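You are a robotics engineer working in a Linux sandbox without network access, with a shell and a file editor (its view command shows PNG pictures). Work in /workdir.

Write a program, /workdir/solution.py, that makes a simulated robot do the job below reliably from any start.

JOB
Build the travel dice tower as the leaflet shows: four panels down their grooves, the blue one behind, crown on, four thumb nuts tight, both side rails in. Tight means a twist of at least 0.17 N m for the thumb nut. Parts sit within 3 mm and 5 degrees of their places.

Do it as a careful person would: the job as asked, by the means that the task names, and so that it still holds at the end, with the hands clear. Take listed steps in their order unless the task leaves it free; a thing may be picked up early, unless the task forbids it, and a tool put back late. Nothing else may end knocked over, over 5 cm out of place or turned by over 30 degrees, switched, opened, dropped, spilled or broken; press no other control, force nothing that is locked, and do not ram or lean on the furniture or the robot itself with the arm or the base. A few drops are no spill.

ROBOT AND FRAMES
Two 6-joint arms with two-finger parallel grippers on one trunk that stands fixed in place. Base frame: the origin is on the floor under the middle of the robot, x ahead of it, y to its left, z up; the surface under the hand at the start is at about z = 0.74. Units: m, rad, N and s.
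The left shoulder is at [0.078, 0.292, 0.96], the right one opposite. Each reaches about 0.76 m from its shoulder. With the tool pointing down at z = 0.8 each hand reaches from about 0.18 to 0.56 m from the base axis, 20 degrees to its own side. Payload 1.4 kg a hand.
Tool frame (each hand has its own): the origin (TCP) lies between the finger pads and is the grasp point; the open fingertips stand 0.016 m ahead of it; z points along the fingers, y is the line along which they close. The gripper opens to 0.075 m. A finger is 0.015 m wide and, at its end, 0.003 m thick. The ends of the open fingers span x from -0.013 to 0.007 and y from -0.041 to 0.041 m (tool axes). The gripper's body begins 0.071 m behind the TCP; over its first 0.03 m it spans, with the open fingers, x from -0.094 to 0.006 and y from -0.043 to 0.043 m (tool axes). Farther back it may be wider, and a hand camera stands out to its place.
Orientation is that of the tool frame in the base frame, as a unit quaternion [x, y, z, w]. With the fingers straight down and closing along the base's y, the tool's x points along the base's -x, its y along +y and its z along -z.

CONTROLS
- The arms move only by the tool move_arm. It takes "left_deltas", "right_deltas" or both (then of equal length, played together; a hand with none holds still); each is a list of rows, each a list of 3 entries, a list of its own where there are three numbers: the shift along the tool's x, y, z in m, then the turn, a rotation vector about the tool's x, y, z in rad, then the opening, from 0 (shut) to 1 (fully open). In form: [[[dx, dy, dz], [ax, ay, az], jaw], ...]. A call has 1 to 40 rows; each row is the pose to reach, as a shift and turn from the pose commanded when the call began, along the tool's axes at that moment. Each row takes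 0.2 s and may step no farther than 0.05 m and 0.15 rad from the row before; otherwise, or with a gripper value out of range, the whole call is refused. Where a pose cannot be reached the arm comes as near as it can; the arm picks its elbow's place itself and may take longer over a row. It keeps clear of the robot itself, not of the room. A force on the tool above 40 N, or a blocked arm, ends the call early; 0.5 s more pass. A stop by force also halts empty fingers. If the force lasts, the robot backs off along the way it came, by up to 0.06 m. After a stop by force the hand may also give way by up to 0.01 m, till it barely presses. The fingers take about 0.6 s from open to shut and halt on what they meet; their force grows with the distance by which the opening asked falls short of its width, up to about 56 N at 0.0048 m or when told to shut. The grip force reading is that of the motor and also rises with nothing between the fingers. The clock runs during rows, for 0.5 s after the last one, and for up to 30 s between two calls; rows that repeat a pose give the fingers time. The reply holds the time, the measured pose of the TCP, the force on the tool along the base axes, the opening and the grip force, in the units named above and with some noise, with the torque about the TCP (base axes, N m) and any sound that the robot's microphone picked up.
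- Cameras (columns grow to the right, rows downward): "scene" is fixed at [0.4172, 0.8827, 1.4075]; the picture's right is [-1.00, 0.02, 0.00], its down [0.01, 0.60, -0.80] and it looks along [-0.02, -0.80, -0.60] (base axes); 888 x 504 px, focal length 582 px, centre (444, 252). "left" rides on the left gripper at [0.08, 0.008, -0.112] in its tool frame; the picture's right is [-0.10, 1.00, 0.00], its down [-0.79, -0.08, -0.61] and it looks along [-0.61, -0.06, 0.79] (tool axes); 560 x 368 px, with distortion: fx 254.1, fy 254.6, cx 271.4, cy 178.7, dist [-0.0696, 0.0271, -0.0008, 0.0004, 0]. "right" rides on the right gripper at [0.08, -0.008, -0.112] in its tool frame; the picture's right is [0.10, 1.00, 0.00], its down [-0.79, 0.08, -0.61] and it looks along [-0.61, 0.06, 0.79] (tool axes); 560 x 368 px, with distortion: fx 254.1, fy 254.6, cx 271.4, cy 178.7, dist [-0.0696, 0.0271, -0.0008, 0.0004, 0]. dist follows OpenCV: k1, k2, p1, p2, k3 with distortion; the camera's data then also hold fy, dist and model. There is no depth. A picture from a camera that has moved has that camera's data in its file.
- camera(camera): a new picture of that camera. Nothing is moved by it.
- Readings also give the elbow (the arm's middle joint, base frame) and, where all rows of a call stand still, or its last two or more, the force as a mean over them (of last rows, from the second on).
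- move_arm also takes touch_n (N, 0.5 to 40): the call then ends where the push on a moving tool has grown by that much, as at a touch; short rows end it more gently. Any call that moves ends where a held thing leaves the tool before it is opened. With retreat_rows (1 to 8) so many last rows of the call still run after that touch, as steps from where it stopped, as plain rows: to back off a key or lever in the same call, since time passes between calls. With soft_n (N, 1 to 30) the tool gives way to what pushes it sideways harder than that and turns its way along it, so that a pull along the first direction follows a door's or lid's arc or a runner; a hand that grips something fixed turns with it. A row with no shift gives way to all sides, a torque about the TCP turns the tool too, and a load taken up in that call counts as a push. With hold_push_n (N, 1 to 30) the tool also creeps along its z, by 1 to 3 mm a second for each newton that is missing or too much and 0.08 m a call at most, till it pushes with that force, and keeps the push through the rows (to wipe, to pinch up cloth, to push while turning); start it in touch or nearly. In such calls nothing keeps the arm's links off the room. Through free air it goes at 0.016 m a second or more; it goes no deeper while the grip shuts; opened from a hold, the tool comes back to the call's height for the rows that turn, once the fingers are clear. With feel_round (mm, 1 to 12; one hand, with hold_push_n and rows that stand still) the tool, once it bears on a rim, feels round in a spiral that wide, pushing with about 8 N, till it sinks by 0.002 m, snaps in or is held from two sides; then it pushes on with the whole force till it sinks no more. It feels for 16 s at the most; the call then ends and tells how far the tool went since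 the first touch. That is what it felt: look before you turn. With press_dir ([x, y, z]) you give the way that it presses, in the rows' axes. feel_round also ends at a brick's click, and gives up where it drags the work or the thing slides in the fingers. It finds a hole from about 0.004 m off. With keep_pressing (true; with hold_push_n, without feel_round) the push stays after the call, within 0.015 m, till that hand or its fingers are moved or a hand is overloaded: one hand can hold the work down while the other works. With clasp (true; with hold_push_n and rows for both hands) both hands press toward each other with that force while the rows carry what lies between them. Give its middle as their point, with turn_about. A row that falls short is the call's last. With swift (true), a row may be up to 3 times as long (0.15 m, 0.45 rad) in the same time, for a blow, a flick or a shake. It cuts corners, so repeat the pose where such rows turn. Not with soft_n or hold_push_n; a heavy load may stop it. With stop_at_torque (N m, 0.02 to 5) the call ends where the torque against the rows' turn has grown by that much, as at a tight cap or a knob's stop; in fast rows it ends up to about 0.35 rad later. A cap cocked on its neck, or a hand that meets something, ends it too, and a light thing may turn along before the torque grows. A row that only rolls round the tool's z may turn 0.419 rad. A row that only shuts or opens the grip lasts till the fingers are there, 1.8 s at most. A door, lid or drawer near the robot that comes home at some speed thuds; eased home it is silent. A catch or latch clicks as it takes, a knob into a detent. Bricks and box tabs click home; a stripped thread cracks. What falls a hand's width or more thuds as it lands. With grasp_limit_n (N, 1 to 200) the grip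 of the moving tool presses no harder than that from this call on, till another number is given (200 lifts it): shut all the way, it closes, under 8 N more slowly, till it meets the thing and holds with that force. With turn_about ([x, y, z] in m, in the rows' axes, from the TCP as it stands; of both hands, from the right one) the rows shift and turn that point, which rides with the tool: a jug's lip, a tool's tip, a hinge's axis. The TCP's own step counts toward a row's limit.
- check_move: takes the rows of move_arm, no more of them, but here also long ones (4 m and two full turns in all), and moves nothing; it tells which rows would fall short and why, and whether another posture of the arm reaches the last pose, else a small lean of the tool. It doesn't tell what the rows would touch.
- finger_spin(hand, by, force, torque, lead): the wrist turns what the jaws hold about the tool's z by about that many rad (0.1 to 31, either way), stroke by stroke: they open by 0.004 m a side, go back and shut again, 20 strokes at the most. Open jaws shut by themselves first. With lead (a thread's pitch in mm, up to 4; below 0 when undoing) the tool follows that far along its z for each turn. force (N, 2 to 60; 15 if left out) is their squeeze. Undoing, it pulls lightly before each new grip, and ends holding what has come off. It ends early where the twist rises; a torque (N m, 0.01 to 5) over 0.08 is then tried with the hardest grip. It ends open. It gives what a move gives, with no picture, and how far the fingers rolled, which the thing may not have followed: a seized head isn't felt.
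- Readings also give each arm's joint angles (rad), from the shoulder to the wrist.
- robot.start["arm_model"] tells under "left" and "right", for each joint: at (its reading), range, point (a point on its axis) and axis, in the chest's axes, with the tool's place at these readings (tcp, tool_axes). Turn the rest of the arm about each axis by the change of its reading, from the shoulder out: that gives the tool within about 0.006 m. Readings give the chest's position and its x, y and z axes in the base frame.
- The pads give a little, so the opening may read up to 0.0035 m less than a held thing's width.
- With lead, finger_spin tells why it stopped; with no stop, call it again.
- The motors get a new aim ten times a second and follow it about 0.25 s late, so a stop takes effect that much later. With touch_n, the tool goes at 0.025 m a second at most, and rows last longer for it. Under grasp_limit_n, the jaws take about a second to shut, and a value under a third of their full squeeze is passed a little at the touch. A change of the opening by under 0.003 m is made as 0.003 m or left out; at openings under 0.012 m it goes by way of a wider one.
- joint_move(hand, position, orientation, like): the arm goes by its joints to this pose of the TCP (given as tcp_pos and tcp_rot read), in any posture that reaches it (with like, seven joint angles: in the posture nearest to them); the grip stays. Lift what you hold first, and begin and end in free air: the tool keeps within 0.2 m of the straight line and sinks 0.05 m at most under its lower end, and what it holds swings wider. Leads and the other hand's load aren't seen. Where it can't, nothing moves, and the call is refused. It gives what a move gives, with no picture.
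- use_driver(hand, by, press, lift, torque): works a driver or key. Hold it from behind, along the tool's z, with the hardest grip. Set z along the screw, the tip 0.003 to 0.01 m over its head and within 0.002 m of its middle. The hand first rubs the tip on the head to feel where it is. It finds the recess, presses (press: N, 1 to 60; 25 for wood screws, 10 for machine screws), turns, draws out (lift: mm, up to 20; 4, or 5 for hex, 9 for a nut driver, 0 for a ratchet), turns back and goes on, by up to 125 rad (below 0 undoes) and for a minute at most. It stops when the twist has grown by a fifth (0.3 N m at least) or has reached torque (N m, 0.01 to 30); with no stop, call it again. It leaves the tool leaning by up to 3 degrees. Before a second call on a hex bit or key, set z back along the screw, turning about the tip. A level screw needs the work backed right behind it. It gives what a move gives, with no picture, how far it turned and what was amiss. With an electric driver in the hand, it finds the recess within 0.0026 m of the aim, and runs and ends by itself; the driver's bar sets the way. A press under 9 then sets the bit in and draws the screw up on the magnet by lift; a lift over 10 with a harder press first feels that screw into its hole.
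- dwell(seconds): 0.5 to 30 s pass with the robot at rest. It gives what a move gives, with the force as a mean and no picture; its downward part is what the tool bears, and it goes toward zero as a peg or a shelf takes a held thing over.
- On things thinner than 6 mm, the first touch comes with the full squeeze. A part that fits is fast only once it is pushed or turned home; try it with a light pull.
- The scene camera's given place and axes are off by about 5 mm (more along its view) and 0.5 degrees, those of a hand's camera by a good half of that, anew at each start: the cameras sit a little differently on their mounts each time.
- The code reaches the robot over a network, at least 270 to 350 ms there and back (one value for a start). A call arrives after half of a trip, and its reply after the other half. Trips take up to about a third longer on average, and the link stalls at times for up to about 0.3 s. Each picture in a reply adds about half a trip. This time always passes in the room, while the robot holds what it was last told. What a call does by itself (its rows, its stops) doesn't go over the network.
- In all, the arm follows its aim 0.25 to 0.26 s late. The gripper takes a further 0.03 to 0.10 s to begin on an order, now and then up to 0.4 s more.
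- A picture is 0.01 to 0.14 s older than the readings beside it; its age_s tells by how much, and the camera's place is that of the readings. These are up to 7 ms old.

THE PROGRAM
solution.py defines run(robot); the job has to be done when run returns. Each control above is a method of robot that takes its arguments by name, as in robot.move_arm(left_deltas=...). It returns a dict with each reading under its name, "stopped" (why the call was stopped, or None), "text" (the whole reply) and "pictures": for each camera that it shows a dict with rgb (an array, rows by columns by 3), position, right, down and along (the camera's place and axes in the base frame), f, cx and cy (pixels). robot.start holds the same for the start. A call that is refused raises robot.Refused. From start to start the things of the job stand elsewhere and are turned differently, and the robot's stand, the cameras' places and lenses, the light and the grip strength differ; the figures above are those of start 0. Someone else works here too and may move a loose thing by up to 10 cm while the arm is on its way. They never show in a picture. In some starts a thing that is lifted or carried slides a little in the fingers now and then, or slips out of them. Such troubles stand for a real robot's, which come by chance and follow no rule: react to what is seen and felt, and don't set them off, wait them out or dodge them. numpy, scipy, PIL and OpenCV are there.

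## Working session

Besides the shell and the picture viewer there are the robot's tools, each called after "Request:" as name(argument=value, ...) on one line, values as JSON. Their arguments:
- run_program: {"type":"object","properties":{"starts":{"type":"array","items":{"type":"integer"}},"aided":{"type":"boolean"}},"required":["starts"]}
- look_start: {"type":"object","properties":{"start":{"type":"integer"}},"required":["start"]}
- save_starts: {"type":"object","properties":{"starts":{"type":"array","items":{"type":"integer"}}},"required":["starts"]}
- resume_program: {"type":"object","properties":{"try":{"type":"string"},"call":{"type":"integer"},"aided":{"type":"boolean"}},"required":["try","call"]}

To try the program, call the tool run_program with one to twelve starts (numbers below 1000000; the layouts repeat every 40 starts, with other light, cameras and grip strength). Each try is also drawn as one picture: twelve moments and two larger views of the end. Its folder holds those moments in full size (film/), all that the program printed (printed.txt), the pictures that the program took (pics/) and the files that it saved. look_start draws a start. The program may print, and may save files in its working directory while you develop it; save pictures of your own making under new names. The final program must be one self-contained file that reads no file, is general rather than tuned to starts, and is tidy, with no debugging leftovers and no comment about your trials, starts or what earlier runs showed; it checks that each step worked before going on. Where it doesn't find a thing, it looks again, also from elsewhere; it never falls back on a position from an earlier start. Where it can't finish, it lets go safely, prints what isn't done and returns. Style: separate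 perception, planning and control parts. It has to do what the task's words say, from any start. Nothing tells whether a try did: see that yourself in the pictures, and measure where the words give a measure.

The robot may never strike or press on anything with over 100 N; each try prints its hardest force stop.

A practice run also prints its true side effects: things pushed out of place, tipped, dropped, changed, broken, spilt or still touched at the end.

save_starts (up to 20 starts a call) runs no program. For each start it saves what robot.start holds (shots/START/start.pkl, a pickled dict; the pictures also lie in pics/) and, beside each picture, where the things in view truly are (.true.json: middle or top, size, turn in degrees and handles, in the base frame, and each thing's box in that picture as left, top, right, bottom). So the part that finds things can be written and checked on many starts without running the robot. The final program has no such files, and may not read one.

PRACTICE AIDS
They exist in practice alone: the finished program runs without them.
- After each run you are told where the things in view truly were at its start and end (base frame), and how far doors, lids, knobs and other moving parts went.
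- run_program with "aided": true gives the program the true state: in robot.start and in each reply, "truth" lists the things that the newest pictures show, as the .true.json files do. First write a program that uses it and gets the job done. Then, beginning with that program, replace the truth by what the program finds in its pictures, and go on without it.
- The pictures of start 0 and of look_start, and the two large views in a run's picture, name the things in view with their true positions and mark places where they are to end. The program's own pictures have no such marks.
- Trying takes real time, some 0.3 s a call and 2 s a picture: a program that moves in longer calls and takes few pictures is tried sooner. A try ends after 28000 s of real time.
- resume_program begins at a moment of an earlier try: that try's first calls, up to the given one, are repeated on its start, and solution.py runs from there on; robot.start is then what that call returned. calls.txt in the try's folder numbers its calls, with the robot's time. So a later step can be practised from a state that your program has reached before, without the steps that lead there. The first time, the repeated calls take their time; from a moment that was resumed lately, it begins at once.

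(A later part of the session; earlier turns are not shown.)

```bash
cd /workdir; cat src/80_job.py
```

```text
# ======================================================================
# The job
# ======================================================================

JOLT = sd6(0.8, 0, 0, 0.4)
NUDGED = (sd6(3, 0.1, 0.05, 1.5),)
SHOVED = NUDGED + (sd6(12, 0.1, 0.05, 6),)
SLID = (sd_in_pads(3, 3), sd_in_pads(8, 9))
LIGHT_GRIP = 18
TWIST_AIMS = (0.34, 0.32, 0.3, 0.28)  # N m as read, friction included; less if the fingers keep slipping


def disc(centre, radius, height):
    P = lattice(span(-1, 1, 7), span(-1, 1, 7), [0])
    return P[np.linalg.norm(P, axis=1) < 1.1] * radius + (centre[0], centre[1], height)


class Builder:
    """The steps of the job and the skills that they share."""

    def __init__(self, robot):
        self.world = World(robot.start)
        self.arms = Arms(robot, self.world)
        self.start_pictures = robot.start['pictures']

    # -- looking

    def look(self, hand, *names, wider=NUDGED):
        """Takes a picture and corrects the poses of these things; tells for each whether it was seen."""
        world = self.world
        view, seen = world.view(hand, self.arms.picture(hand)), []
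        for name in names:
            by_crown = name == 'frame' and world.things['crown'].parent == 'frame' and world.recognise(view, 'crown', wider)
            seen.append(world.recognise(view, name, SLID if world.root(name) else () if by_crown else wider) or by_crown or False)
        return seen

    def face(self, hand, groups, distances, unlike=(), **wishes):
        """Takes a hand to where its camera sees these groups of points."""
        for attempt in range(2):
            for q in choose_view(self.world, hand, groups, distances, unlike, **wishes):
                if np.array_equal(q, self.world.q[hand]) or self.arms.travel(hand, q, jaw=OPENING):
                    return self.world.camera(hand)[0][:3, 3]
            if attempt or self.holding(OTHER[hand]):
                raise Trouble(f'the {hand} hand finds no place to look from')
            self.arms.park(OTHER[hand])

    def holding(self, hand):
        return next((name for name in self.world.known() if self.world.things[name].parent == hand), None)

    def eye_for(self, name):
        """The free hand that is nearer to where a thing is, or was last."""
        world = self.world
        T = world.pose(name) if name in world.known() else world.things[name].last_seen
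        return max(SIDE, key=lambda hand: (not self.holding(hand), SIDE[hand] * T[1, 3]))

    def inspect(self, hand, name, also=(), before=(), unlike=(), wider=NUDGED, tries=3):
        """Looks at a thing from one place after another, until it is seen."""
        eyes, size = list(unlike), self.world.things[name].shape.radius
        for _ in range(tries):
            eyes.append(self.face(hand, [marks_of(self.world, name)], (0.17 + 0.6 * size, 0.22 + size), eyes))
            if self.look(hand, *before, name, *also, wider=wider)[len(before)]:
                return True
        return False

    def find(self, hand, name, centre, reach):
        """Searches the table round a point for the frame, the stand or the tray."""
        world, eyes, thing = self.world, [], self.world.things[name]
        near_yaw, shape = None if thing.last_seen is None else yaw_of(thing.last_seen), None
        if name == 'stand':
            shape = stand_shape([panel for panel in world.on('stand') if panel != 'clear'])
        elif name == 'frame':
            shape = frame_shape(b for part in world.on('frame') if part != 'clear'
                                for b in world.things[part].shape.placed(world.things[part].T))
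        for attempt in range(7):
            spot = np.array(centre) + world.rng.uniform(-0.08, 0.08, 2) * (attempt > 0)
            eyes.append(self.face(hand, [disc(spot, 0.15, TABLE + 0.03)], (0.33, 0.45), eyes[-2:]))
            view = world.view(hand, self.arms.picture(hand))
            for seen in world.scan(view, name, centre, reach, TABLE, shape, near_yaw=near_yaw if attempt < 4 else None)[:1]:
                if seen.merit() > 0.52:
                    world.adopt(hand, name, seen, TABLE)
                    if self.inspect(hand, name, unlike=eyes[-1:], wider=SHOVED, tries=2):
                        return
                    world.forget(name, remember=False)
        raise Trouble(f'the {name} was not found')

    # -- the first look round

    def learn_cameras(self):
        for hand in SIDE:
            picture = self.start_pictures[hand]
            for attempt in range(4):
                if self.world.learn_mount(hand, picture):
                    break
                self.arms.slide(hand, shift(0, 0.03 * SIDE[hand], 0) @ self.world.pose(hand) @ turn('z', 0.2))
                picture = self.arms.picture(hand)
            self.world.view(hand, picture)

    def survey(self):
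        world = self.world
        if 'tray' not in world.known():
            self.find('right', 'tray', (0.44, -0.28), 0.2)
        if 'stand' not in world.known():
            self.find('left', 'stand', (0.41, 0.3), 0.2)
        self.arms.park('right')
        middle = (world.pose('stand')[:2, 3] + world.pose('tray')[:2, 3]) / 2
        if 'frame' not in world.known():
            self.find('left', 'frame', middle, 0.2)
        world.charted = True
        self.arms.park('left')
        if not self.inspect('right', 'frame', also=['tray', 'stand'], wider=SHOVED):
            world.forget('frame')
            raise Trouble('the frame is not where it was seen')
        self.find_parts()
        self.arms.park('right')
        front = min(apply(world.pose(name), world.things[name].shape.corners)[:, 0].min() for name in ('stand', 'tray'))
        strip = lattice(front - span(0, 0.13, 5), middle[1] + span(-0.1, 0.1, 5), [TABLE + MM])
        eyes = []
        while len(eyes) < 3 and (not eyes or world.table_edge > max(front - 0.07, 0.22)):
            eyes.append(self.face('left', [strip], (0.26, 0.34), eyes))
            self.look('left', 'frame', 'stand', 'tray')
            world.find_table_edge(world.latest['left'], front, middle[1])

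    def find_parts(self):
        """Searches the tray for the crown, the rails and the nuts whose places are not known."""
        world, eyes = self.world, []
        tray = world.pose('tray')
        for attempt in range(8):
            if all(name in world.known() for name in ('crown',) + RAILS + NUTS):
                return
            spot = apply(tray, world.rng.uniform(-0.08, 0.08, 3) * (attempt > 0))
            eyes.append(self.face('right', [disc(spot, 0.12 if attempt < 2 else 0.07, TABLE + 0.02)], (0.24, 0.32), eyes[-2:]))
            self.look('right', 'tray')
            for names in (('crown',), NUTS, RAILS):
                self.spot_parts(world.latest['right'], names, tray[:2, 3], 0.15, TABLE + TRAY_FLOOR * MM)
        raise Trouble('not all parts were found in the tray')

    def spot_parts(self, view, names, centre, reach, height):
        """Takes what a view shows of like parts, at places that are not taken, as the missing ones."""
        world = self.world
        missing = [name for name in names if name not in world.known()]
        for seen in world.scan(view, missing[0], centre, reach, height, keep=4 + 2 * len(names)) if missing else []:
            shape = world.things[names[0]].shape
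            P = apply(world.camera(view.hand)[0] @ seen.C, shape.points * (0.8, 0.8, 0) + shape.middle)
            taken = Solid(b for name in world.known() for b in world.things[name].shape.placed(world.pose(name)))
            good = seen.merit() > (0.45 if names[0] in NUTS else 0.66) and seen.colour > 0.6
            if missing and good and (taken.distance(P) < 0.5 * MM).mean() < 0.05:
                world.adopt(view.hand, missing.pop(0), seen, height)

    # -- taking and letting go

    def stand_off(self, hand, T):
        """Joint readings a little back from a tool pose."""
        poses = np.array([shift(0, 0, up) @ T @ shift(0, 0, -back) for up, back in
                          [(0.012, 0.045), (0.005, 0.04), (0.03, 0.02), (0.042, 0.0), (0.0, 0.03)]])
        q, slack = self.world.joints_for(hand, poses)
        return q[np.minimum(slack, SPARE_REACH / 2).argmax()]

    def reach_for(self, hand, name, grip):
        """Looks at a thing from just above and goes down round it with open fingers."""
        world, arms, kind = self.world, self.arms, kind_of(name)
        planned, holder = world.pose(name), world.things[name].parent
        arms.go(hand, self.stand_off(hand, planned @ grip), jaw=OPENING)
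        seen = self.look(hand, *[holder] * bool(holder), name)
        if not any(seen) or apart(planned, world.pose(name))[0] > 0.012:
            raise Trouble(f'the {name} is not where it was')
        T = world.pose(name) @ grip
        arms.slide(hand, T @ shift(0, 0, -0.03), jaw=WIDTH[kind] + MARGIN[kind])
        arms.sync(hand)
        arms.slide(hand, T @ shift(0, 0, -0.01), step=7 * MM)
        arms.settle(hand, T, within=1.2 * MM)

    def feels(self, hand, name):
        """Whether the fingers stand as far apart as this thing is wide."""
        return -3.5 * MM < self.world.opening[hand] - WIDTH[kind_of(name)] < 2.5 * MM

    def take(self, hand, name, grip):
        world = self.world
        self.reach_for(hand, name, grip)
        self.arms.grip(hand, 0)
        print('gripped', name, world.opening[hand], untwist(inv(grip) @ world.relative(hand, name)))
        if not self.feels(hand, name):
            self.let_go(hand)
            raise Trouble(f'the fingers missed the {name}')
        world.things[name].taken_from = world.things[name].parent, world.things[name].T
        world.put(name, hand, self.between_pads(world.relative(name, hand), grip), sd_in_pads(1.5, 1.2))

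    @staticmethod
    def between_pads(held, grip):
        """A thing's pose in the tool, squared up and centred as the pads make it."""
        off = untwist(held @ grip)
        return twist(off * [1, 0, 1, 0, 1, 0]) @ inv(grip)

    def let_go(self, hand):
        """Opens the fingers a little and draws the hand back."""
        world, arms = self.world, self.arms
        arms.grip(hand, min(world.opening[hand] + RELEASE, OPENING))
        arms.slide(hand, world.chain(hand, self.stand_off(hand, arms.target(hand)))[6])

    # -- the frame

    def place_frame(self):
        """Carries the empty frame to where both hands reach it."""
        world = self.world
        goal = choose_frame_place(world)
        for _ in range(8):
            distance, angle = apart(world.pose('frame'), goal)
            if distance < 7 * MM and angle < 0.06:
                return
            way = frame_way(world, goal)
            hand, grip, count = choose_frame_grip(world, way)
            if hand is None:
                raise Trouble('the frame is out of reach')
            self.arms.park(OTHER[hand])
            self.take(hand, 'frame', grip)
            self.carry_frame(hand, way[:count])
            if not self.inspect(hand, 'frame', also=['stand', 'tray'], wider=SHOVED):
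                raise Trouble('the frame is not where it was put')
        raise Trouble('the frame does not get to its place')

    def carry_frame(self, hand, way):
        world, arms = self.world, self.arms
        grip, unloaded = inv(world.things['frame'].T), arms.lag[hand]
        raised = shift(0, 0, 9 * MM) @ arms.target(hand)
        for _ in range(4):
            arms.slide(hand, raised, step=4 * MM)
            arms.sync(hand)
            print('lift', untwist(inv(raised) @ world.pose(hand)), untwist(arms.lag[hand]), arms.reply[hand + '_force'])
        arms.follow(hand, shift(0, 0, 9 * MM) @ way @ grip)
        print('carried', untwist(inv(way[-1]) @ world.pose('frame')))
        arms.sync(hand)
        arms.slide(hand, shift(0, 0, 5 * MM) @ way[-1] @ grip, step=3 * MM)
        arms.lag[hand] = unloaded
        arms.slide(hand, way[-1] @ grip, step=3 * MM)
        print('down', untwist(inv(way[-1]) @ world.pose('frame')))
        self.leave_frame(hand)
        self.let_go(hand)

    def leave_frame(self, hand):
        """Lowers the frame onto the table, unless it stands there already."""
        world, T = self.world, self.world.pose('frame')
        standing = flat(T[0, 3], T[1, 3], TABLE, yaw_of(T))
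        if T[2, 3] > TABLE + 3 * MM and self.feels(hand, 'frame'):
            self.arms.slide(hand, standing @ inv(world.things['frame'].T), step=3 * MM)
        world.put('frame', None, standing, sd6(3, 0.2, 0.05, 1.5))

    # -- parts on their way to the frame

    def fetch(self, hand, name, seat):
        """Takes and lifts a part, unless the hand has it already, and tells its way into its seat."""
        world, arms = self.world, self.arms
        frame = world.pose('frame')[None]
        if self.holding(hand) != name:
            plan = rate_plans(world, hand, name, seat, frame)[1][0]
            if plan is None:
                raise Trouble(f'the {name} is out of reach')
            self.take(hand, name, plan[0])
            arms.slide(hand, shift(0, 0, 0.035) @ arms.target(hand), step=6 * MM)
            arms.sync(hand)
            self.look(hand, name)
        return rate_plans(world, hand, name, seat, frame, inv(world.relative(name, hand)))[1][0][1]

    def tool_for(self, hand, name, T):
        """The tool's pose that gives a held part this pose in the frame."""
        return self.world.pose('frame') @ T @ inv(self.world.relative(name, hand))

    def watch(self, hand, way):
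        """Measures a held part against the frame with both cameras; tells whether that is sure enough."""
        world, name = self.world, way.name
        seen = np.array([self.look(eye, 'frame', name) for eye in (OTHER[hand], hand)], bool)
        doubt = max(world.doubt(name, 'frame', (s * way.half * MM, 0, 0)) for s in (-1, 1))
        print('watch', way.values(world.relative(name, 'frame')), 'doubt %.2f' % (1000 * doubt))
        return seen.any(0).all() and doubt < (0.6 if name in NUTS else 1.1) * MM

    def present(self, hand, way):
        """Brings a held part near its seat, and the other hand to where it sees both."""
        world, name, eyes = self.world, way.name, []
        q = world.joints_for(hand, np.array([self.tool_for(hand, name, T) for T in way.passes()]))[0]
        self.arms.go(hand, q[1])
        mouth = apply(world.pose('frame') @ way.seat, (0, 0, way.depth * MM))
        for _ in range(3):
            groups = [marks_of(world, 'frame', mouth), marks_of(world, name, mouth)]
            near, steep = ((0.11, 0.19), 0.0) if name in NUTS else ((0.17, 0.25), 0.3)
            eyes.append(self.face(OTHER[hand], groups, near, eyes, partner=q, steep=steep))
            if self.watch(hand, way):
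                return self.arms.sync(hand)
        raise Trouble(f'the {name} cannot be seen well enough over the frame')

    def steer(self, hand, way, *rows):
        """Takes a held part through rows of Entry values; tells where it has got to."""
        self.arms.follow(hand, [self.tool_for(hand, way.name, way.pose(*row)) for row in rows])
        at = way.values(self.world.relative(way.name, 'frame'))
        print('steer', np.array(rows[-1]), '->', at, self.arms.reply[hand + '_force'])
        return at

    def poise(self, hand, way, values, within=1.2 * MM):
        self.arms.settle(hand, self.tool_for(hand, way.name, way.pose(*values)), way.half * MM * 2, within, 5 * MM)

    def deliver(self, hand, name, seat, insert, holder='frame'):
        """Puts a part in a seat by the given skill, which tells whether it went in."""
        world, way, done = self.world, self.fetch(hand, name, seat), False
        self.present(hand, way)
        try:
            done = insert(hand, way)
        finally:
            world.loosen('frame', JOLT)
            if not done and self.feels(hand, name):
                self.withdraw(hand, way)
        if not done:
            raise Trouble(f'the {name} did not go in')
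        T = way.seat @ shift(0, 0, NUT_TRAVEL * MM * (insert == self.insert_nut))
        world.put(name, holder, world.relative('frame', holder) @ T, sd6(0.5, 0.6, 0.3, 0.3))
        self.let_go(hand)

    def fit_part(self, name, seat, insert):
        """Takes a part to its seat with the hand that reaches best; a nut may change hands on the crown."""
        world = self.world
        if world.things[name].parent != 'frame':
            hand = world.root(name)
            if not hand:
                hand, rating = choose_hand(world, name, seat)
                if name in NUTS and rating < 0.02 and world.things[name].parent != 'crown':
                    self.deliver(choose_hand(world, name, NUT_REST)[0], name, NUT_REST, self.set_down, 'crown')
                    hand = choose_hand(world, name, seat)[0]
            self.deliver(hand, name, seat, insert)
        self.check_seated(name, seat)

    def withdraw(self, hand, way):
        height = way.values(self.world.relative(way.name, 'frame'))[2]
        self.arms.slide(hand, shift(0, 0, (12 - min(height, 0)) * MM) @ self.world.pose(hand), step=5 * MM)
        self.arms.sync(hand)

    def check_seated(self, name, seat):
        world = self.world
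        seen = [self.look(eye, 'frame', name, wider=())[1] for eye in SIDE]
        if not any(seen) and not self.inspect(self.eye_for(name), name, before=['frame'], wider=()):
            raise Trouble(f'the {name} is not seen in its place')
        T = world.relative(name, 'frame')
        print('seated', untwist(inv(seat) @ T))

    def lower_home(self, hand, way, reach):
        """Lets a part that has entered down into its seat, as far as the fingers have room."""
        lifts = np.arange(0, 30, 2)
        tools = shift(0, 0, lifts * MM) @ way.seat @ inv(self.world.relative(way.name, hand))
        short = lifts[np.argmax(finger_room(self.world, way.name, tools) > 2.5 * MM)]
        goal, height = (short or -5) - way.depth, way.values(self.world.relative(way.name, 'frame'))[2]
        while height > short + 3 - way.depth:
            low = max(goal, height - 55)
            before, height = height, self.steer(hand, way, *[(reach, 0, h) for h in np.arange(low, height, 5)[::-1]])[2]
            if height > before - 2:
                return height < (25 if way.name in PANELS else 5) - way.depth
        return True

    # -- the skills for each kind of part

    def insert_panel(self, hand, way):
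        """One corner of the foot is swept along a post till it slips into the groove; then the other sinks in."""
        self.arms.slide(hand, self.tool_for(hand, way.name, way.pose(*OVER_GROOVE)), step=5 * MM)
        self.arms.sync(hand)
        self.watch(hand, way)
        self.poise(hand, way, (31, -2, -4, 0.1, 0.16))
        at = self.steer(hand, way, *np.linspace((31, -2, -4, 0.1, 0.16), (38.5, -2, -4, 0.1, 0.16), 5))
        inside, last = min(at[0] + 2.4, 38.5), (38.5, -2, -4, 0.1, 0.16)
        for sweep in (5, -6, 8, -9):
            far, pressed = (41, sweep, -4, 0.1, 0.16), (43.5, 0, -4, 0.1, 0.08)
            at, last = self.steer(hand, way, *np.linspace(last, far, 9), *np.linspace(far, pressed, 7)), pressed
            if at[0] > inside:
                break
        else:
            return False
        self.steer(hand, way, *np.linspace(pressed, (43.5, 0, -4, 0.1, 0), 4),
                   *[(43.5 - k / 5, 0, -4 - k / 3, 0.1 - k / 150, 0.025 * math.sin(k * math.pi / 3)) for k in range(1, 13)],
                   *np.linspace((41, 0, -8, 0.02, 0), (40, 0, -16, 0, 0), 4))
        for swing in (0.04, 0.07, None):
            at = way.values(self.world.relative(way.name, 'frame'))
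            if at[2] + 79 * at[3] < -8:
                return self.lower_home(hand, way, PANEL_HALF)
            if swing:
                self.steer(hand, way, *[(42, 0, -12 - k / 4, 0, swing * math.sin(k * math.pi / 4)) for k in range(1, 17)])
        return False

    def insert_crown(self, hand, way):
        """The crown circles a little as it sinks onto the studs' points."""
        self.poise(hand, way, (0, 0, 4))
        self.watch(hand, way)
        self.poise(hand, way, (0, 0, 3), 0.8 * MM)
        for radius in (1.5, 3, 4.5):
            t = np.arange(1, 19)
            wide = radius * np.minimum(1, np.minimum(t, 18 - t) / 4)
            at = self.steer(hand, way, *np.column_stack([wide * np.cos(t), wide * np.sin(t), 2 - 0.55 * t, 0 * t, 0.008 * wide * np.sin(0.6 * t)]))
            if at[2] < -4.5:
                return self.lower_home(hand, way, 0)
        return False

    def insert_rail(self, hand, way):
        """One end of the rail goes into the slot and along to its end; then the other sinks in."""
        self.arms.slide(hand, self.tool_for(hand, way.name, way.pose(46, 0, 7, 0.06)), step=5 * MM)
        self.arms.sync(hand)
        self.watch(hand, way)
        self.poise(hand, way, (46, 0, 3, 0.06))
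        for swing in (1.5, 3, 4.5):
            self.steer(hand, way, *[(46, swing * math.sin(k * math.pi / 3), 2 - 0.65 * k, 0.06) for k in range(1, 13)])
            at = self.steer(hand, way, *[(min(46 + k, 51), 0, -6 - k / 4, max(0.06 - 0.007 * k, -0.01), 0.012 * swing * math.sin(k * math.pi / 3))
                                         for k in range(1, 13)], (48, 0, -10), (48, 0, -10))
            if max(at[2], at[2] + 96 * at[3]) < -3:
                return True
        return False

    def set_down(self, hand, way):
        self.poise(hand, way, (0, 0, 3 - way.depth))
        return self.steer(hand, way, *[(0, 0, h - way.depth) for h in (1, -1, -3, -3)])[2] < 2 - way.depth

    def insert_nut(self, hand, way):
        """The nut circles on the stud's point till it drops on; it gets a first turn and is tried with a light pull."""
        self.poise(hand, way, (0, 0, 5))
        self.watch(hand, way)
        for radius in (2.5, 4.5, 6):
            self.poise(hand, way, (0, 0, 3.5), 0.8 * MM)
            t = np.arange(1, int(6 * radius))
            wide = radius * np.minimum(t / (len(t) - 3), (len(t) - t) / 3)
            self.steer(hand, way, *np.column_stack([wide * np.cos(0.9 * t), wide * np.sin(0.9 * t), np.maximum(3 - 1.5 * t, -5)]))
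            self.watch(hand, way)
            if way.values(self.world.relative(way.name, 'frame'))[2] < 0.3:
                pressed = self.steer(hand, way, *[(0, 0, -5, 0, yaw) for yaw in span(0, FIRST_TURN, 10)])[2]
                if self.steer(hand, way, *[(0, 0, height, 0, FIRST_TURN) for height in (0, 6, 6)])[2] < pressed + 2.5:
                    self.steer(hand, way, *[(0, 0, -3, 0, FIRST_TURN)] * 2)
                    return True
        return False

    def screw_down(self, name, seat):
        """Turns a nut down its thread, stroke by stroke with a light grip, and then tight."""
        world, arms = self.world, self.arms
        hand, G = choose_stroke(world, name)
        if hand is None:
            raise Trouble(f'the {name} is out of reach')
        arms.park(OTHER[hand])
        self.reach_for(hand, name, G[0])
        arms.lag[hand], wide, height, down = np.eye(4), WIDTH['nut'] + MARGIN['nut'], NUT_TRAVEL, False
        aims = itertools.chain(TWIST_AIMS, itertools.repeat(TWIST_AIMS[-1]))
        for _ in range(int(12 + 10 * NUT_TRAVEL / (STROKE_STEP * len(G)))):
            nut = world.pose(name)
            here = np.argmin([apart(world.pose(hand), T)[1] for T in nut @ G])
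            back = nut @ G[np.r_[here:0:-3, 0, 0, 0]]
            arms.follow(hand, back, [wide] * (len(back) - 1) + [0], swift=True, grasp_limit_n=HARDEST_GRIP if down else LIGHT_GRIP)
            if not self.feels(hand, name):
                raise Trouble(f'the fingers missed the {name}')
            if down:
                resists = self.tighten(hand, nut, G[0], next(aims))
            else:
                arms.follow(hand, nut @ G[np.r_[2:len(G):2, -1]], swift=True, stop_at_torque=0.1)
                resists = bool(arms.reply['stopped'])
            arms.grip(hand, wide)
            world.loosen(name, sd6(0, 0.6, 0, 0))
            world.loosen('frame', JOLT / 3)
            if not any(self.look(hand, 'frame', name)):
                raise Trouble('the frame is not where it was')
            before, height = height, (world.relative(name, 'frame')[2, 3] - seat[2, 3]) / MM
            print('stroke', height, down, resists)
            if down and resists and height < 1.5:
                return self.let_go(hand)
            down = not down and (resists and height < 1.5 or max(before, height) < 0.2)
        raise Trouble(f'the {name} does not get tight')

    def tighten(self, hand, nut, grip, aim):
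        """Turns by small steps till the twist is there, and presses the tower down so that it doesn't turn along."""
        arms, pressed, twists = self.arms, shift(0, 0, -12 * MM) @ nut, [0.0]
        arms.follow(hand, through([nut @ grip, pressed @ grip], 4 * MM, 1))
        for angle in np.arange(0.05, 0.85, 0.05):
            arms.follow(hand, [pressed @ turn('z', -angle) @ grip] * 2)
            twists.append(arms.reply[hand + '_ft_torque'][2])
            if np.mean(twists[-2:]) > aim:
                break
        arms.follow(hand, through([pressed @ turn('z', -angle) @ grip, nut @ turn('z', 0.05 - angle) @ grip], 4 * MM, 1))
        print('twists', twists)
        return np.mean(twists[-2:]) > aim

    # -- when something has gone wrong

    def free_hand(self, hand):
        """Notes a part that has left the fingers; lets go of what isn't carried, and lifts the hand."""
        world, name = self.world, self.holding(hand)
        if name == 'frame':
            self.leave_frame(hand)
        elif name and self.feels(hand, name):
            return
        elif name:
            world.forget(name)
        if world.opening[hand] < OPENING - 5 * MM:
            self.let_go(hand)
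        self.arms.rise(hand)

    def relocate(self, name):
        """Looks at the frame, the stand or the tray, and searches for it if it has gone; tells how far it moved."""
        world, hand = self.world, self.eye_for(name)
        if name in world.known():
            before = world.pose(name)
            if self.inspect(hand, name, wider=SHOVED, tries=2):
                return apart(before, world.pose(name))[0]
            world.forget(name)
        self.find(hand, name, world.things[name].last_seen[:2, 3], 0.14)
        return apart(world.things[name].last_seen, world.pose(name))[0]

    def recover(self, subject):
        """Frees the hands and finds again what a step needs."""
        world = self.world
        for hand in SIDE:
            self.free_hand(hand)
        if world.table_edge is None:
            return
        world.charted = False
        self.relocate('frame')
        carrying = any(self.holding(hand) for hand in SIDE)
        if not carrying and world.on('stand'):
            self.relocate('stand')
        loose = [name for name in ('crown',) + NUTS + RAILS if world.things[name].parent is None]
        if not carrying and subject not in PANELS and loose and self.relocate('tray') > 5 * MM:
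            for name in loose:
                world.forget(name)
        world.charted = True
        if subject in loose and subject in world.known() and not self.inspect(self.eye_for(subject), subject, tries=2):
            world.forget(subject)
        if subject in loose:
            self.find_parts()

    # -- the leaflet

    def steps(self):
        """Each step's title, the thing that it handles, and its action."""
        def fit(name, seat, insert):
            return f'fit the {name}', name, lambda: self.fit_part(name, seat, insert)

        def screw(name, seat):
            return f'tighten the {name}', name, lambda: self.screw_down(name, seat)
        return [('learn the cameras', None, self.learn_cameras), ('find the kit', None, self.survey),
                ('set the frame', 'frame', self.place_frame),
                *[fit(name, PANEL_SEAT[name], self.insert_panel) for name in PANELS],
                fit('crown', CROWN_SEAT, self.insert_crown),
                *[fit(name, seat, self.insert_nut) for name, seat in zip(NUTS, NUT_SEATS)],
                *[screw(name, seat) for name, seat in zip(NUTS, NUT_SEATS)],
                *[fit(name, seat, self.insert_rail) for name, seat in zip(RAILS, RAIL_SEATS)],
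                ('clear the hands', None, self.clear_hands)]

    def clear_hands(self):
        for hand in SIDE:
            self.free_hand(hand)
            self.arms.park(hand)

    def insist(self, title, subject, action):
        for attempt in range(5):
            self.world.whim = 0.006 * attempt
            try:
                if attempt:
                    self.recover(subject)
                action()
                return True
            except Trouble as trouble:
                print(f'{title}: {trouble}', loud=True)
        return False


def run(robot):
    builder = Builder(robot)
    for step in builder.steps():
        builder.insist(*step)
```

```bash
cd /workdir; cat src/50_world.py
```

```text
def sd6(sideways, up, tilt, yaw):
    """Standard deviations of a pose: two in mm, two in degrees."""
    return np.array([sideways * MM, sideways * MM, up * MM] + [math.radians(a) for a in (tilt, tilt, yaw)])


def sd_in_pads(slide, pitch):
    """The same for a thing between the pads: it slides (mm) and turns (degrees) along them."""
    return np.r_[slide * MM, 0.4 * MM, slide * MM, np.radians([0.6, pitch, 0.6])]


class Thing:
    """A part of the scene. T is its pose in its parent: another thing, a hand or (None) the room."""

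    def __init__(self, shape, block, period, opaque):
        self.shape, self.block, self.period, self.opaque = shape, block, period, opaque
        self.merit = 0.35 if not opaque else 0.5 if period else 0.4
        self.parent = self.T = self.last_seen = self.taken_from = None


class World:
    """A Kalman filter over the poses of all things and over what the arms' readings get wrong."""

    PLAY = np.array([2.5, 2.0, 2.0, 2.5, 3.0, 4.0]) * 1e-3
    ARM_DOUBT = {'base': sd6(5, 5, 0.8, 0.2), 'zero': np.full(6, 0.03), 'play': PLAY, 'sag': np.array([1e-3, 4e-3]),
                 'tool': sd6(0.7, 0.7, 0.15, 0.15), 'mount': np.r_[2 * MM, 2 * MM, 4 * MM, np.full(3, 0.005)]}
    MODEL_DOUBT = np.diag(sd6(0.15, 0.15, 0.06, 0.06) ** 2)

    def __init__(self, start):
        self.rng = np.random.default_rng(0)
        self.x, self.P, self.blocks, self.things = np.zeros(0), np.zeros((0, 0)), {}, {}
        self.q, self.mount, self.opening, self.latest = {}, {}, {}, {}
        self.table_edge, self.charted, self.whim = None, False, 0.0
        for hand in SIDE:
            for name, sd in self.ARM_DOUBT.items():
                self.blocks[hand, name] = self._grow(sd)
            self.x[self.blocks[hand, 'sag']] = 0.5e-3, 10e-3
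            self.q[hand] = np.delete(start['arm_model'][hand]['at'], 2)
            self.mount[hand] = inv(links(hand, self.q[hand])[6]) @ View(hand, start['pictures'][hand]).read_pose
            self.opening[hand] = start[hand + '_grip_width']
        self.fingers = finger_shape()
        kinds = [('frame', frame_shape(), 360), ('stand', stand_shape(), 360), ('tray', tray_shape(), 180),
                 ('crown', crown_shape(), 90)]
        kinds += [(name, panel_shape(name), 360 if name in PANEL_RAMP else 180) for name in PANELS]
        kinds += [(name, nut_shape(), 0) for name in NUTS] + [(name, rail_shape(), 180) for name in RAILS]
        for name, shape, period in kinds:
            self.things[name] = Thing(shape, self._grow(np.ones(6)), math.radians(period), name != 'clear')
        for name in PANELS:
            self.put(name, 'stand', IN_STAND[name], sd6(0.5, 0.2, 0.5, 0.3))

    def _grow(self, sd):
        n = len(self.x)
        self.x = np.r_[self.x, np.zeros(len(sd))]
        self.P = np.pad(self.P, (0, len(sd)))
        self.P[n:, n:] = np.diag(sd ** 2)
        return slice(n, len(self.x))

    # -- the arms

    def _value(self, hand, name):
        return self.x[self.blocks[hand, name]]

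    def _joint_errors(self, hand, q):
        return (self._value(hand, 'zero') + self._value(hand, 'play')
                + gravity_torques(hand, q) * np.repeat(self._value(hand, 'sag'), 3))

    def chain(self, hand, q):
        """The true poses of the links and the tool at these joint readings."""
        chain = links(hand, q + self._joint_errors(hand, q), shoulder(hand) @ twist(self._value(hand, 'base')))
        return chain[:6] + [chain[6] @ twist(self._value(hand, 'tool'))]

    def joints_for(self, hand, T):
        """The joint readings at which the tool truly has these poses, and the reach left over."""
        base = shoulder(hand) @ twist(self._value(hand, 'base'))
        q, slack = solve_joints(hand, shoulder(hand) @ inv(base) @ T @ inv(twist(self._value(hand, 'tool'))))
        q = q - self._joint_errors(hand, q - self._value(hand, 'zero'))
        return q, np.minimum(slack, slack_of(q))

    def _arm(self, hand):
        """The true tool pose, and its derivative by the state."""
        chain, torque = self.chain(hand, self.q[hand]), gravity_torques(hand, self.q[hand])
        sag = np.column_stack([torque * (np.arange(6) < 3), torque * (np.arange(6) >= 3)])
        axes = np.array(joint_axes(hand, chain))
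        screws = np.hstack([np.cross([T[:3, 3] for T in chain[:6]], axes), axes]).T
        J = np.zeros((6, len(self.x)))
        for name, block in [('base', adjoint(shoulder(hand))), ('zero', screws), ('play', screws),
                            ('sag', screws @ sag), ('tool', adjoint(chain[6]))]:
            J[:, self.blocks[hand, name]] = block
        return chain[6], J

    def camera_in_tool(self, hand):
        return self.mount[hand] @ twist(self._value(hand, 'mount'))

    def note_joints(self, hand, q, detour=0.0):
        """New readings. The play in the joints is forgotten as the arm moves."""
        way = max(np.linalg.norm(q - self.q[hand]), detour)
        keep = math.exp(-way / 0.6 - 0.1 * min(way / 0.02, 1))
        block = self.blocks[hand, 'play']
        self.x[block] *= keep
        self.P[block] *= keep
        self.P[:, block] *= keep
        self.P[block, block] += np.diag(self.PLAY ** 2) * (1 - keep ** 2)
        self.q[hand] = q

    # -- the things

    def locate(self, name):
        """The pose of a thing or tool in the room, and its derivative (a twist of the room) by the state."""
        if name is None:
            return np.eye(4), np.zeros((6, len(self.x)))
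        if name in SIDE:
            return self._arm(name)
        thing = self.things[name]
        T, J = self.locate(thing.parent)
        T = T @ thing.T
        J[:, thing.block] = adjoint(T)
        return T, J

    def pose(self, name):
        return self.locate(name)[0]

    def relative(self, name, to):
        return inv(self.pose(to)) @ self.pose(name)

    def known(self):
        return [name for name in self.things if self.root(name) not in self.things]

    def root(self, name):
        """What a thing's pose hangs on: a hand, None (the room), or a thing whose place is not known."""
        while name in self.things and self.things[name].T is not None:
            name = self.things[name].parent
        return name

    def base(self, name):
        """The thing that another stands on or in and moves with; else that one itself."""
        while self.things[name].parent in self.things:
            name = self.things[name].parent
        return name

    def put(self, name, parent, T, sd):
        """Starts a thing anew at a pose in its parent."""
        thing = self.things[name]
        thing.parent, thing.T = parent, T
        self.P[thing.block], self.P[:, thing.block] = 0, 0
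        self.loosen(name, sd)

    def spread(self, name, sd):
        """The covariance for deviations about a thing's middle; for a held thing, about the tool."""
        thing = self.things[name]
        about = adjoint(inv(thing.T) if thing.parent in SIDE else pose(None, thing.shape.middle))
        return about @ np.diag(sd ** 2) @ about.T

    def loosen(self, name, sd):
        block = self.things[name].block
        self.P[block, block] += self.spread(name, sd)

    def hand_over(self, name, parent, sd):
        """Gives a thing a new parent, where it is."""
        self.put(name, parent, self.relative(name, parent), sd)

    def forget(self, name, remember=True):
        thing = self.things[name]
        if remember and name in self.known():
            thing.last_seen = self.pose(name)
        thing.parent = thing.T = None

    def on(self, holder):
        return [name for name, thing in self.things.items() if thing.parent == holder]

    def doubt(self, name, to, point):
        """The standard deviation (m) of where a point of one thing lies in another."""
        (T, J), (_, J_to) = self.locate(name), self.locate(to)
        J = (adjoint(inv(T @ pose(None, point))) @ (J - J_to))[:3]
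        return math.sqrt(np.linalg.eigvalsh(J @ self.P @ J.T)[-1])

    # -- pictures

    def view(self, hand, picture):
        view = View(hand, picture)
        self.note_joints(hand, solve_joints(hand, view.read_pose @ inv(self.mount[hand]))[0])
        view.mask_gripper(inv(self.camera_in_tool(hand)), self.opening[hand])
        self.latest[hand] = view
        return view

    def camera(self, hand):
        T, J = self.locate(hand)
        T = T @ self.camera_in_tool(hand)
        J[:, self.blocks[hand, 'mount']] = adjoint(T)
        return T, J

    def expect(self, hand, name):
        """A thing's pose in a hand's camera, its derivative by the state and its covariance."""
        (camera, J_camera), (T, J) = self.camera(hand), self.locate(name)
        J = adjoint(inv(T)) @ (J - J_camera)
        return inv(camera) @ T, J, J @ self.P @ J.T + self.MODEL_DOUBT

    def screens(self, hand, but=(), frame=None):
        """All that can hide things from a hand's camera, as one solid."""
        other, into = OTHER[hand], np.eye(4) if frame is None else inv(frame)
        boxes = gripper_boxes(self.opening[other], into @ self.pose(other))
        for name in self.known():
            if name not in but and self.things[name].opaque:
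                boxes += self.things[name].shape.placed(into @ self.pose(name))
        return Solid(boxes)

    def fitter(self, view, name, shape=None):
        others = self.screens(view.hand, [name], self.camera(view.hand)[0])
        return Fit(view, shape or self.things[name].shape, others, self.rng)

    def sight(self, view, name, extra=None, tries=2):
        """Looks for a thing near where it is expected; `extra` is how far its base may have moved."""
        C, _, cov = self.expect(view.hand, name)
        if extra is not None:
            into = adjoint(self.relative(self.base(name), name))
            cov = cov + into @ self.spread(self.base(name), extra) @ into.T
        return self.fitter(view, name).best(C, cov, tries)

    def _innovation(self, hand, name, sighting):
        C, J, _ = self.expect(hand, name)
        H = sighting.information
        scale = np.linalg.inv(np.eye(6) + H @ self.MODEL_DOUBT)
        pull = scale @ (H @ untwist(inv(C) @ sighting.C) + sighting.gradient)
        return J, scale @ H, pull

    def surprise(self, hand, name, sighting):
        """How far a sighting lies from what was expected (chi square)."""
        J, H, pull = self._innovation(hand, name, sighting)
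        gain = np.linalg.solve(np.eye(6) + H @ J @ self.P @ J.T, pull)
        return float(gain @ np.linalg.lstsq(H, pull, rcond=1e-9)[0])

    def accept(self, hand, name, sighting):
        J, H, pull = self._innovation(hand, name, sighting)
        PJ = self.P @ J.T
        K = PJ @ np.linalg.inv(np.eye(6) + H @ J @ PJ)
        self.x += K @ pull
        self.P -= K @ H @ PJ.T
        self.P = (self.P + self.P.T) / 2
        for name in self.known():
            thing = self.things[name]
            thing.T = thing.T @ twist(self.x[thing.block])
            self.x[thing.block] = 0

    def learn_mount(self, hand, picture):
        """Finds the camera's true place on the hand from the open fingers in its picture."""
        view = View(hand, picture)
        C, block = inv(self.camera_in_tool(hand)), self.blocks[hand, 'mount']
        J = np.zeros((6, len(self.x)))
        J[:, block] = -adjoint(inv(C))
        seen = Fit(view, self.fingers, Solid([]), self.rng).best(C, J @ self.P @ J.T + 4 * self.MODEL_DOUBT, tries=3)
        if seen is None or seen.matched < 0.7:
            return False
        H = 0.5 * seen.information
        PJ = self.P @ J.T
        K = PJ @ np.linalg.inv(np.eye(6) + H @ J @ PJ)
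        self.x += K @ (H @ untwist(inv(C) @ seen.C) + 0.5 * seen.gradient)
        self.P -= K @ H @ PJ.T
        return True

    def recognise(self, view, name, wider=()):
        """Corrects a thing's pose from a view. True: seen. False: missing. None: it can't show."""
        thing = self.things[name]
        if self.fitter(view, name).outline(self.expect(view.hand, name)[0])[4].sum() < (18 if name in NUTS else 25):
            return None
        for extra in (None, *wider):
            seen = self.sight(view, name, extra)
            if seen is None or seen.merit() < thing.merit + 0.08 * (extra is not None):
                continue
            if self.surprise(view.hand, name, seen) > 40:
                if not wider:
                    continue
                self.loosen(self.base(name), wider[0] if extra is None else extra)
            if self.surprise(view.hand, name, seen) < 60:
                self.accept(view.hand, name, seen)
                return True
        return False

    def scan(self, view, name, centre, reach, height, shape=None, keep=4, near_yaw=None):
        """Sightings of a thing that stands upright at that height, anywhere within reach of a point."""
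        fit = self.fitter(view, name, shape)
        shape, period = fit.shape, self.things[name].period
        camera, J_camera = self.camera(view.hand)
        step = np.clip(shape.radius / 8, 5 * MM, 14 * MM)
        offsets = np.arange(-reach, reach + 1e-9, step)
        spots = lattice(centre[0] + offsets, centre[1] + offsets, [height])
        body = np.vstack([shape.middle, (shape.corners + shape.middle) / 2])
        spots = spots[view.shows(apply(inv(camera), spots[:, None] + body)).mean(1) > 0.3]
        spots = spots[self.screens(view.hand, [name]).distance(spots + shape.middle) > 0.5 * shape.extent.min()]
        if not len(spots):
            return []
        places, scores = [], []
        for yaw in np.linspace(0, period, max(1, int(period * shape.radius / step / 1.3)), endpoint=False):
            if near_yaw is not None and abs(wrap(yaw - near_yaw, period)) > 1.2:
                continue
            typical = inv(camera) @ flat(*spots.mean(0), yaw)
            scores.append(Fit(view, shape, Solid([]), self.rng).scores(
                typical, inv(camera) @ flat(*spots.T, yaw), 2.5 if step < 9 * MM else 4, 70))
            places.append(np.column_stack([spots, np.full(len(spots), yaw)]))
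        places, scores, found = np.vstack(places), np.concatenate(scores), []
        for _ in range(keep):
            place = places[scores.argmax()]
            scores[(np.linalg.norm(places[:, :2] - place[:2], axis=1) < max(3 * step, 0.025))
                   & (np.abs(wrap(places[:, 3] - place[3], period or 1)) < 0.35)] = -1
            T = flat(*place)
            J = (adjoint(inv(T)) @ J_camera) * np.array([0, 0, 1, 1, 1, 0])[:, None]
            cov = J @ self.P @ J.T + np.diag(sd6(0.7 * step / MM, 0.5, 0.2, math.degrees(0.7 * step / shape.radius)) ** 2)
            seen = fit.best(inv(camera) @ T, cov)
            if seen and seen.merit() > 0.3:
                found.append(max(seen, fit.best(seen.C, 0.2 * cov) or seen, key=Sighting.merit))
        return sorted(found, key=Sighting.merit, reverse=True)

    def adopt(self, hand, name, sighting, height):
        """Takes a sighting of a thing that stands upright at that height as its first."""
        T = self.camera(hand)[0] @ sighting.C
        self.put(name, None, flat(T[0, 3], T[1, 3], height, yaw_of(T)), sd6(30, 0.3, 0.1, 10))
        self.accept(hand, name, sighting)

    def find_table_edge(self, view, front, y):
        """Follows the wood from the things' front toward the robot, as far as it shows."""
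        camera = self.camera(view.hand)[0]
        screens, edge = self.screens(view.hand), front
        for x in np.arange(front, 0.15, -3 * MM):
            P = lattice([x], y + np.linspace(-0.15, 0.15, 30), [TABLE + MM])
            P = apply(inv(camera), P[~screens.hides(camera[:3, 3], P)])
            P = P[view.shows(P)]
            if len(P) >= 6 and view.sample(view.colour('wood'), view.project(P)).mean() > 0.5:
                edge = x
            elif edge - x > 0.015:
                break
        self.table_edge = min(edge, self.table_edge or edge)
```

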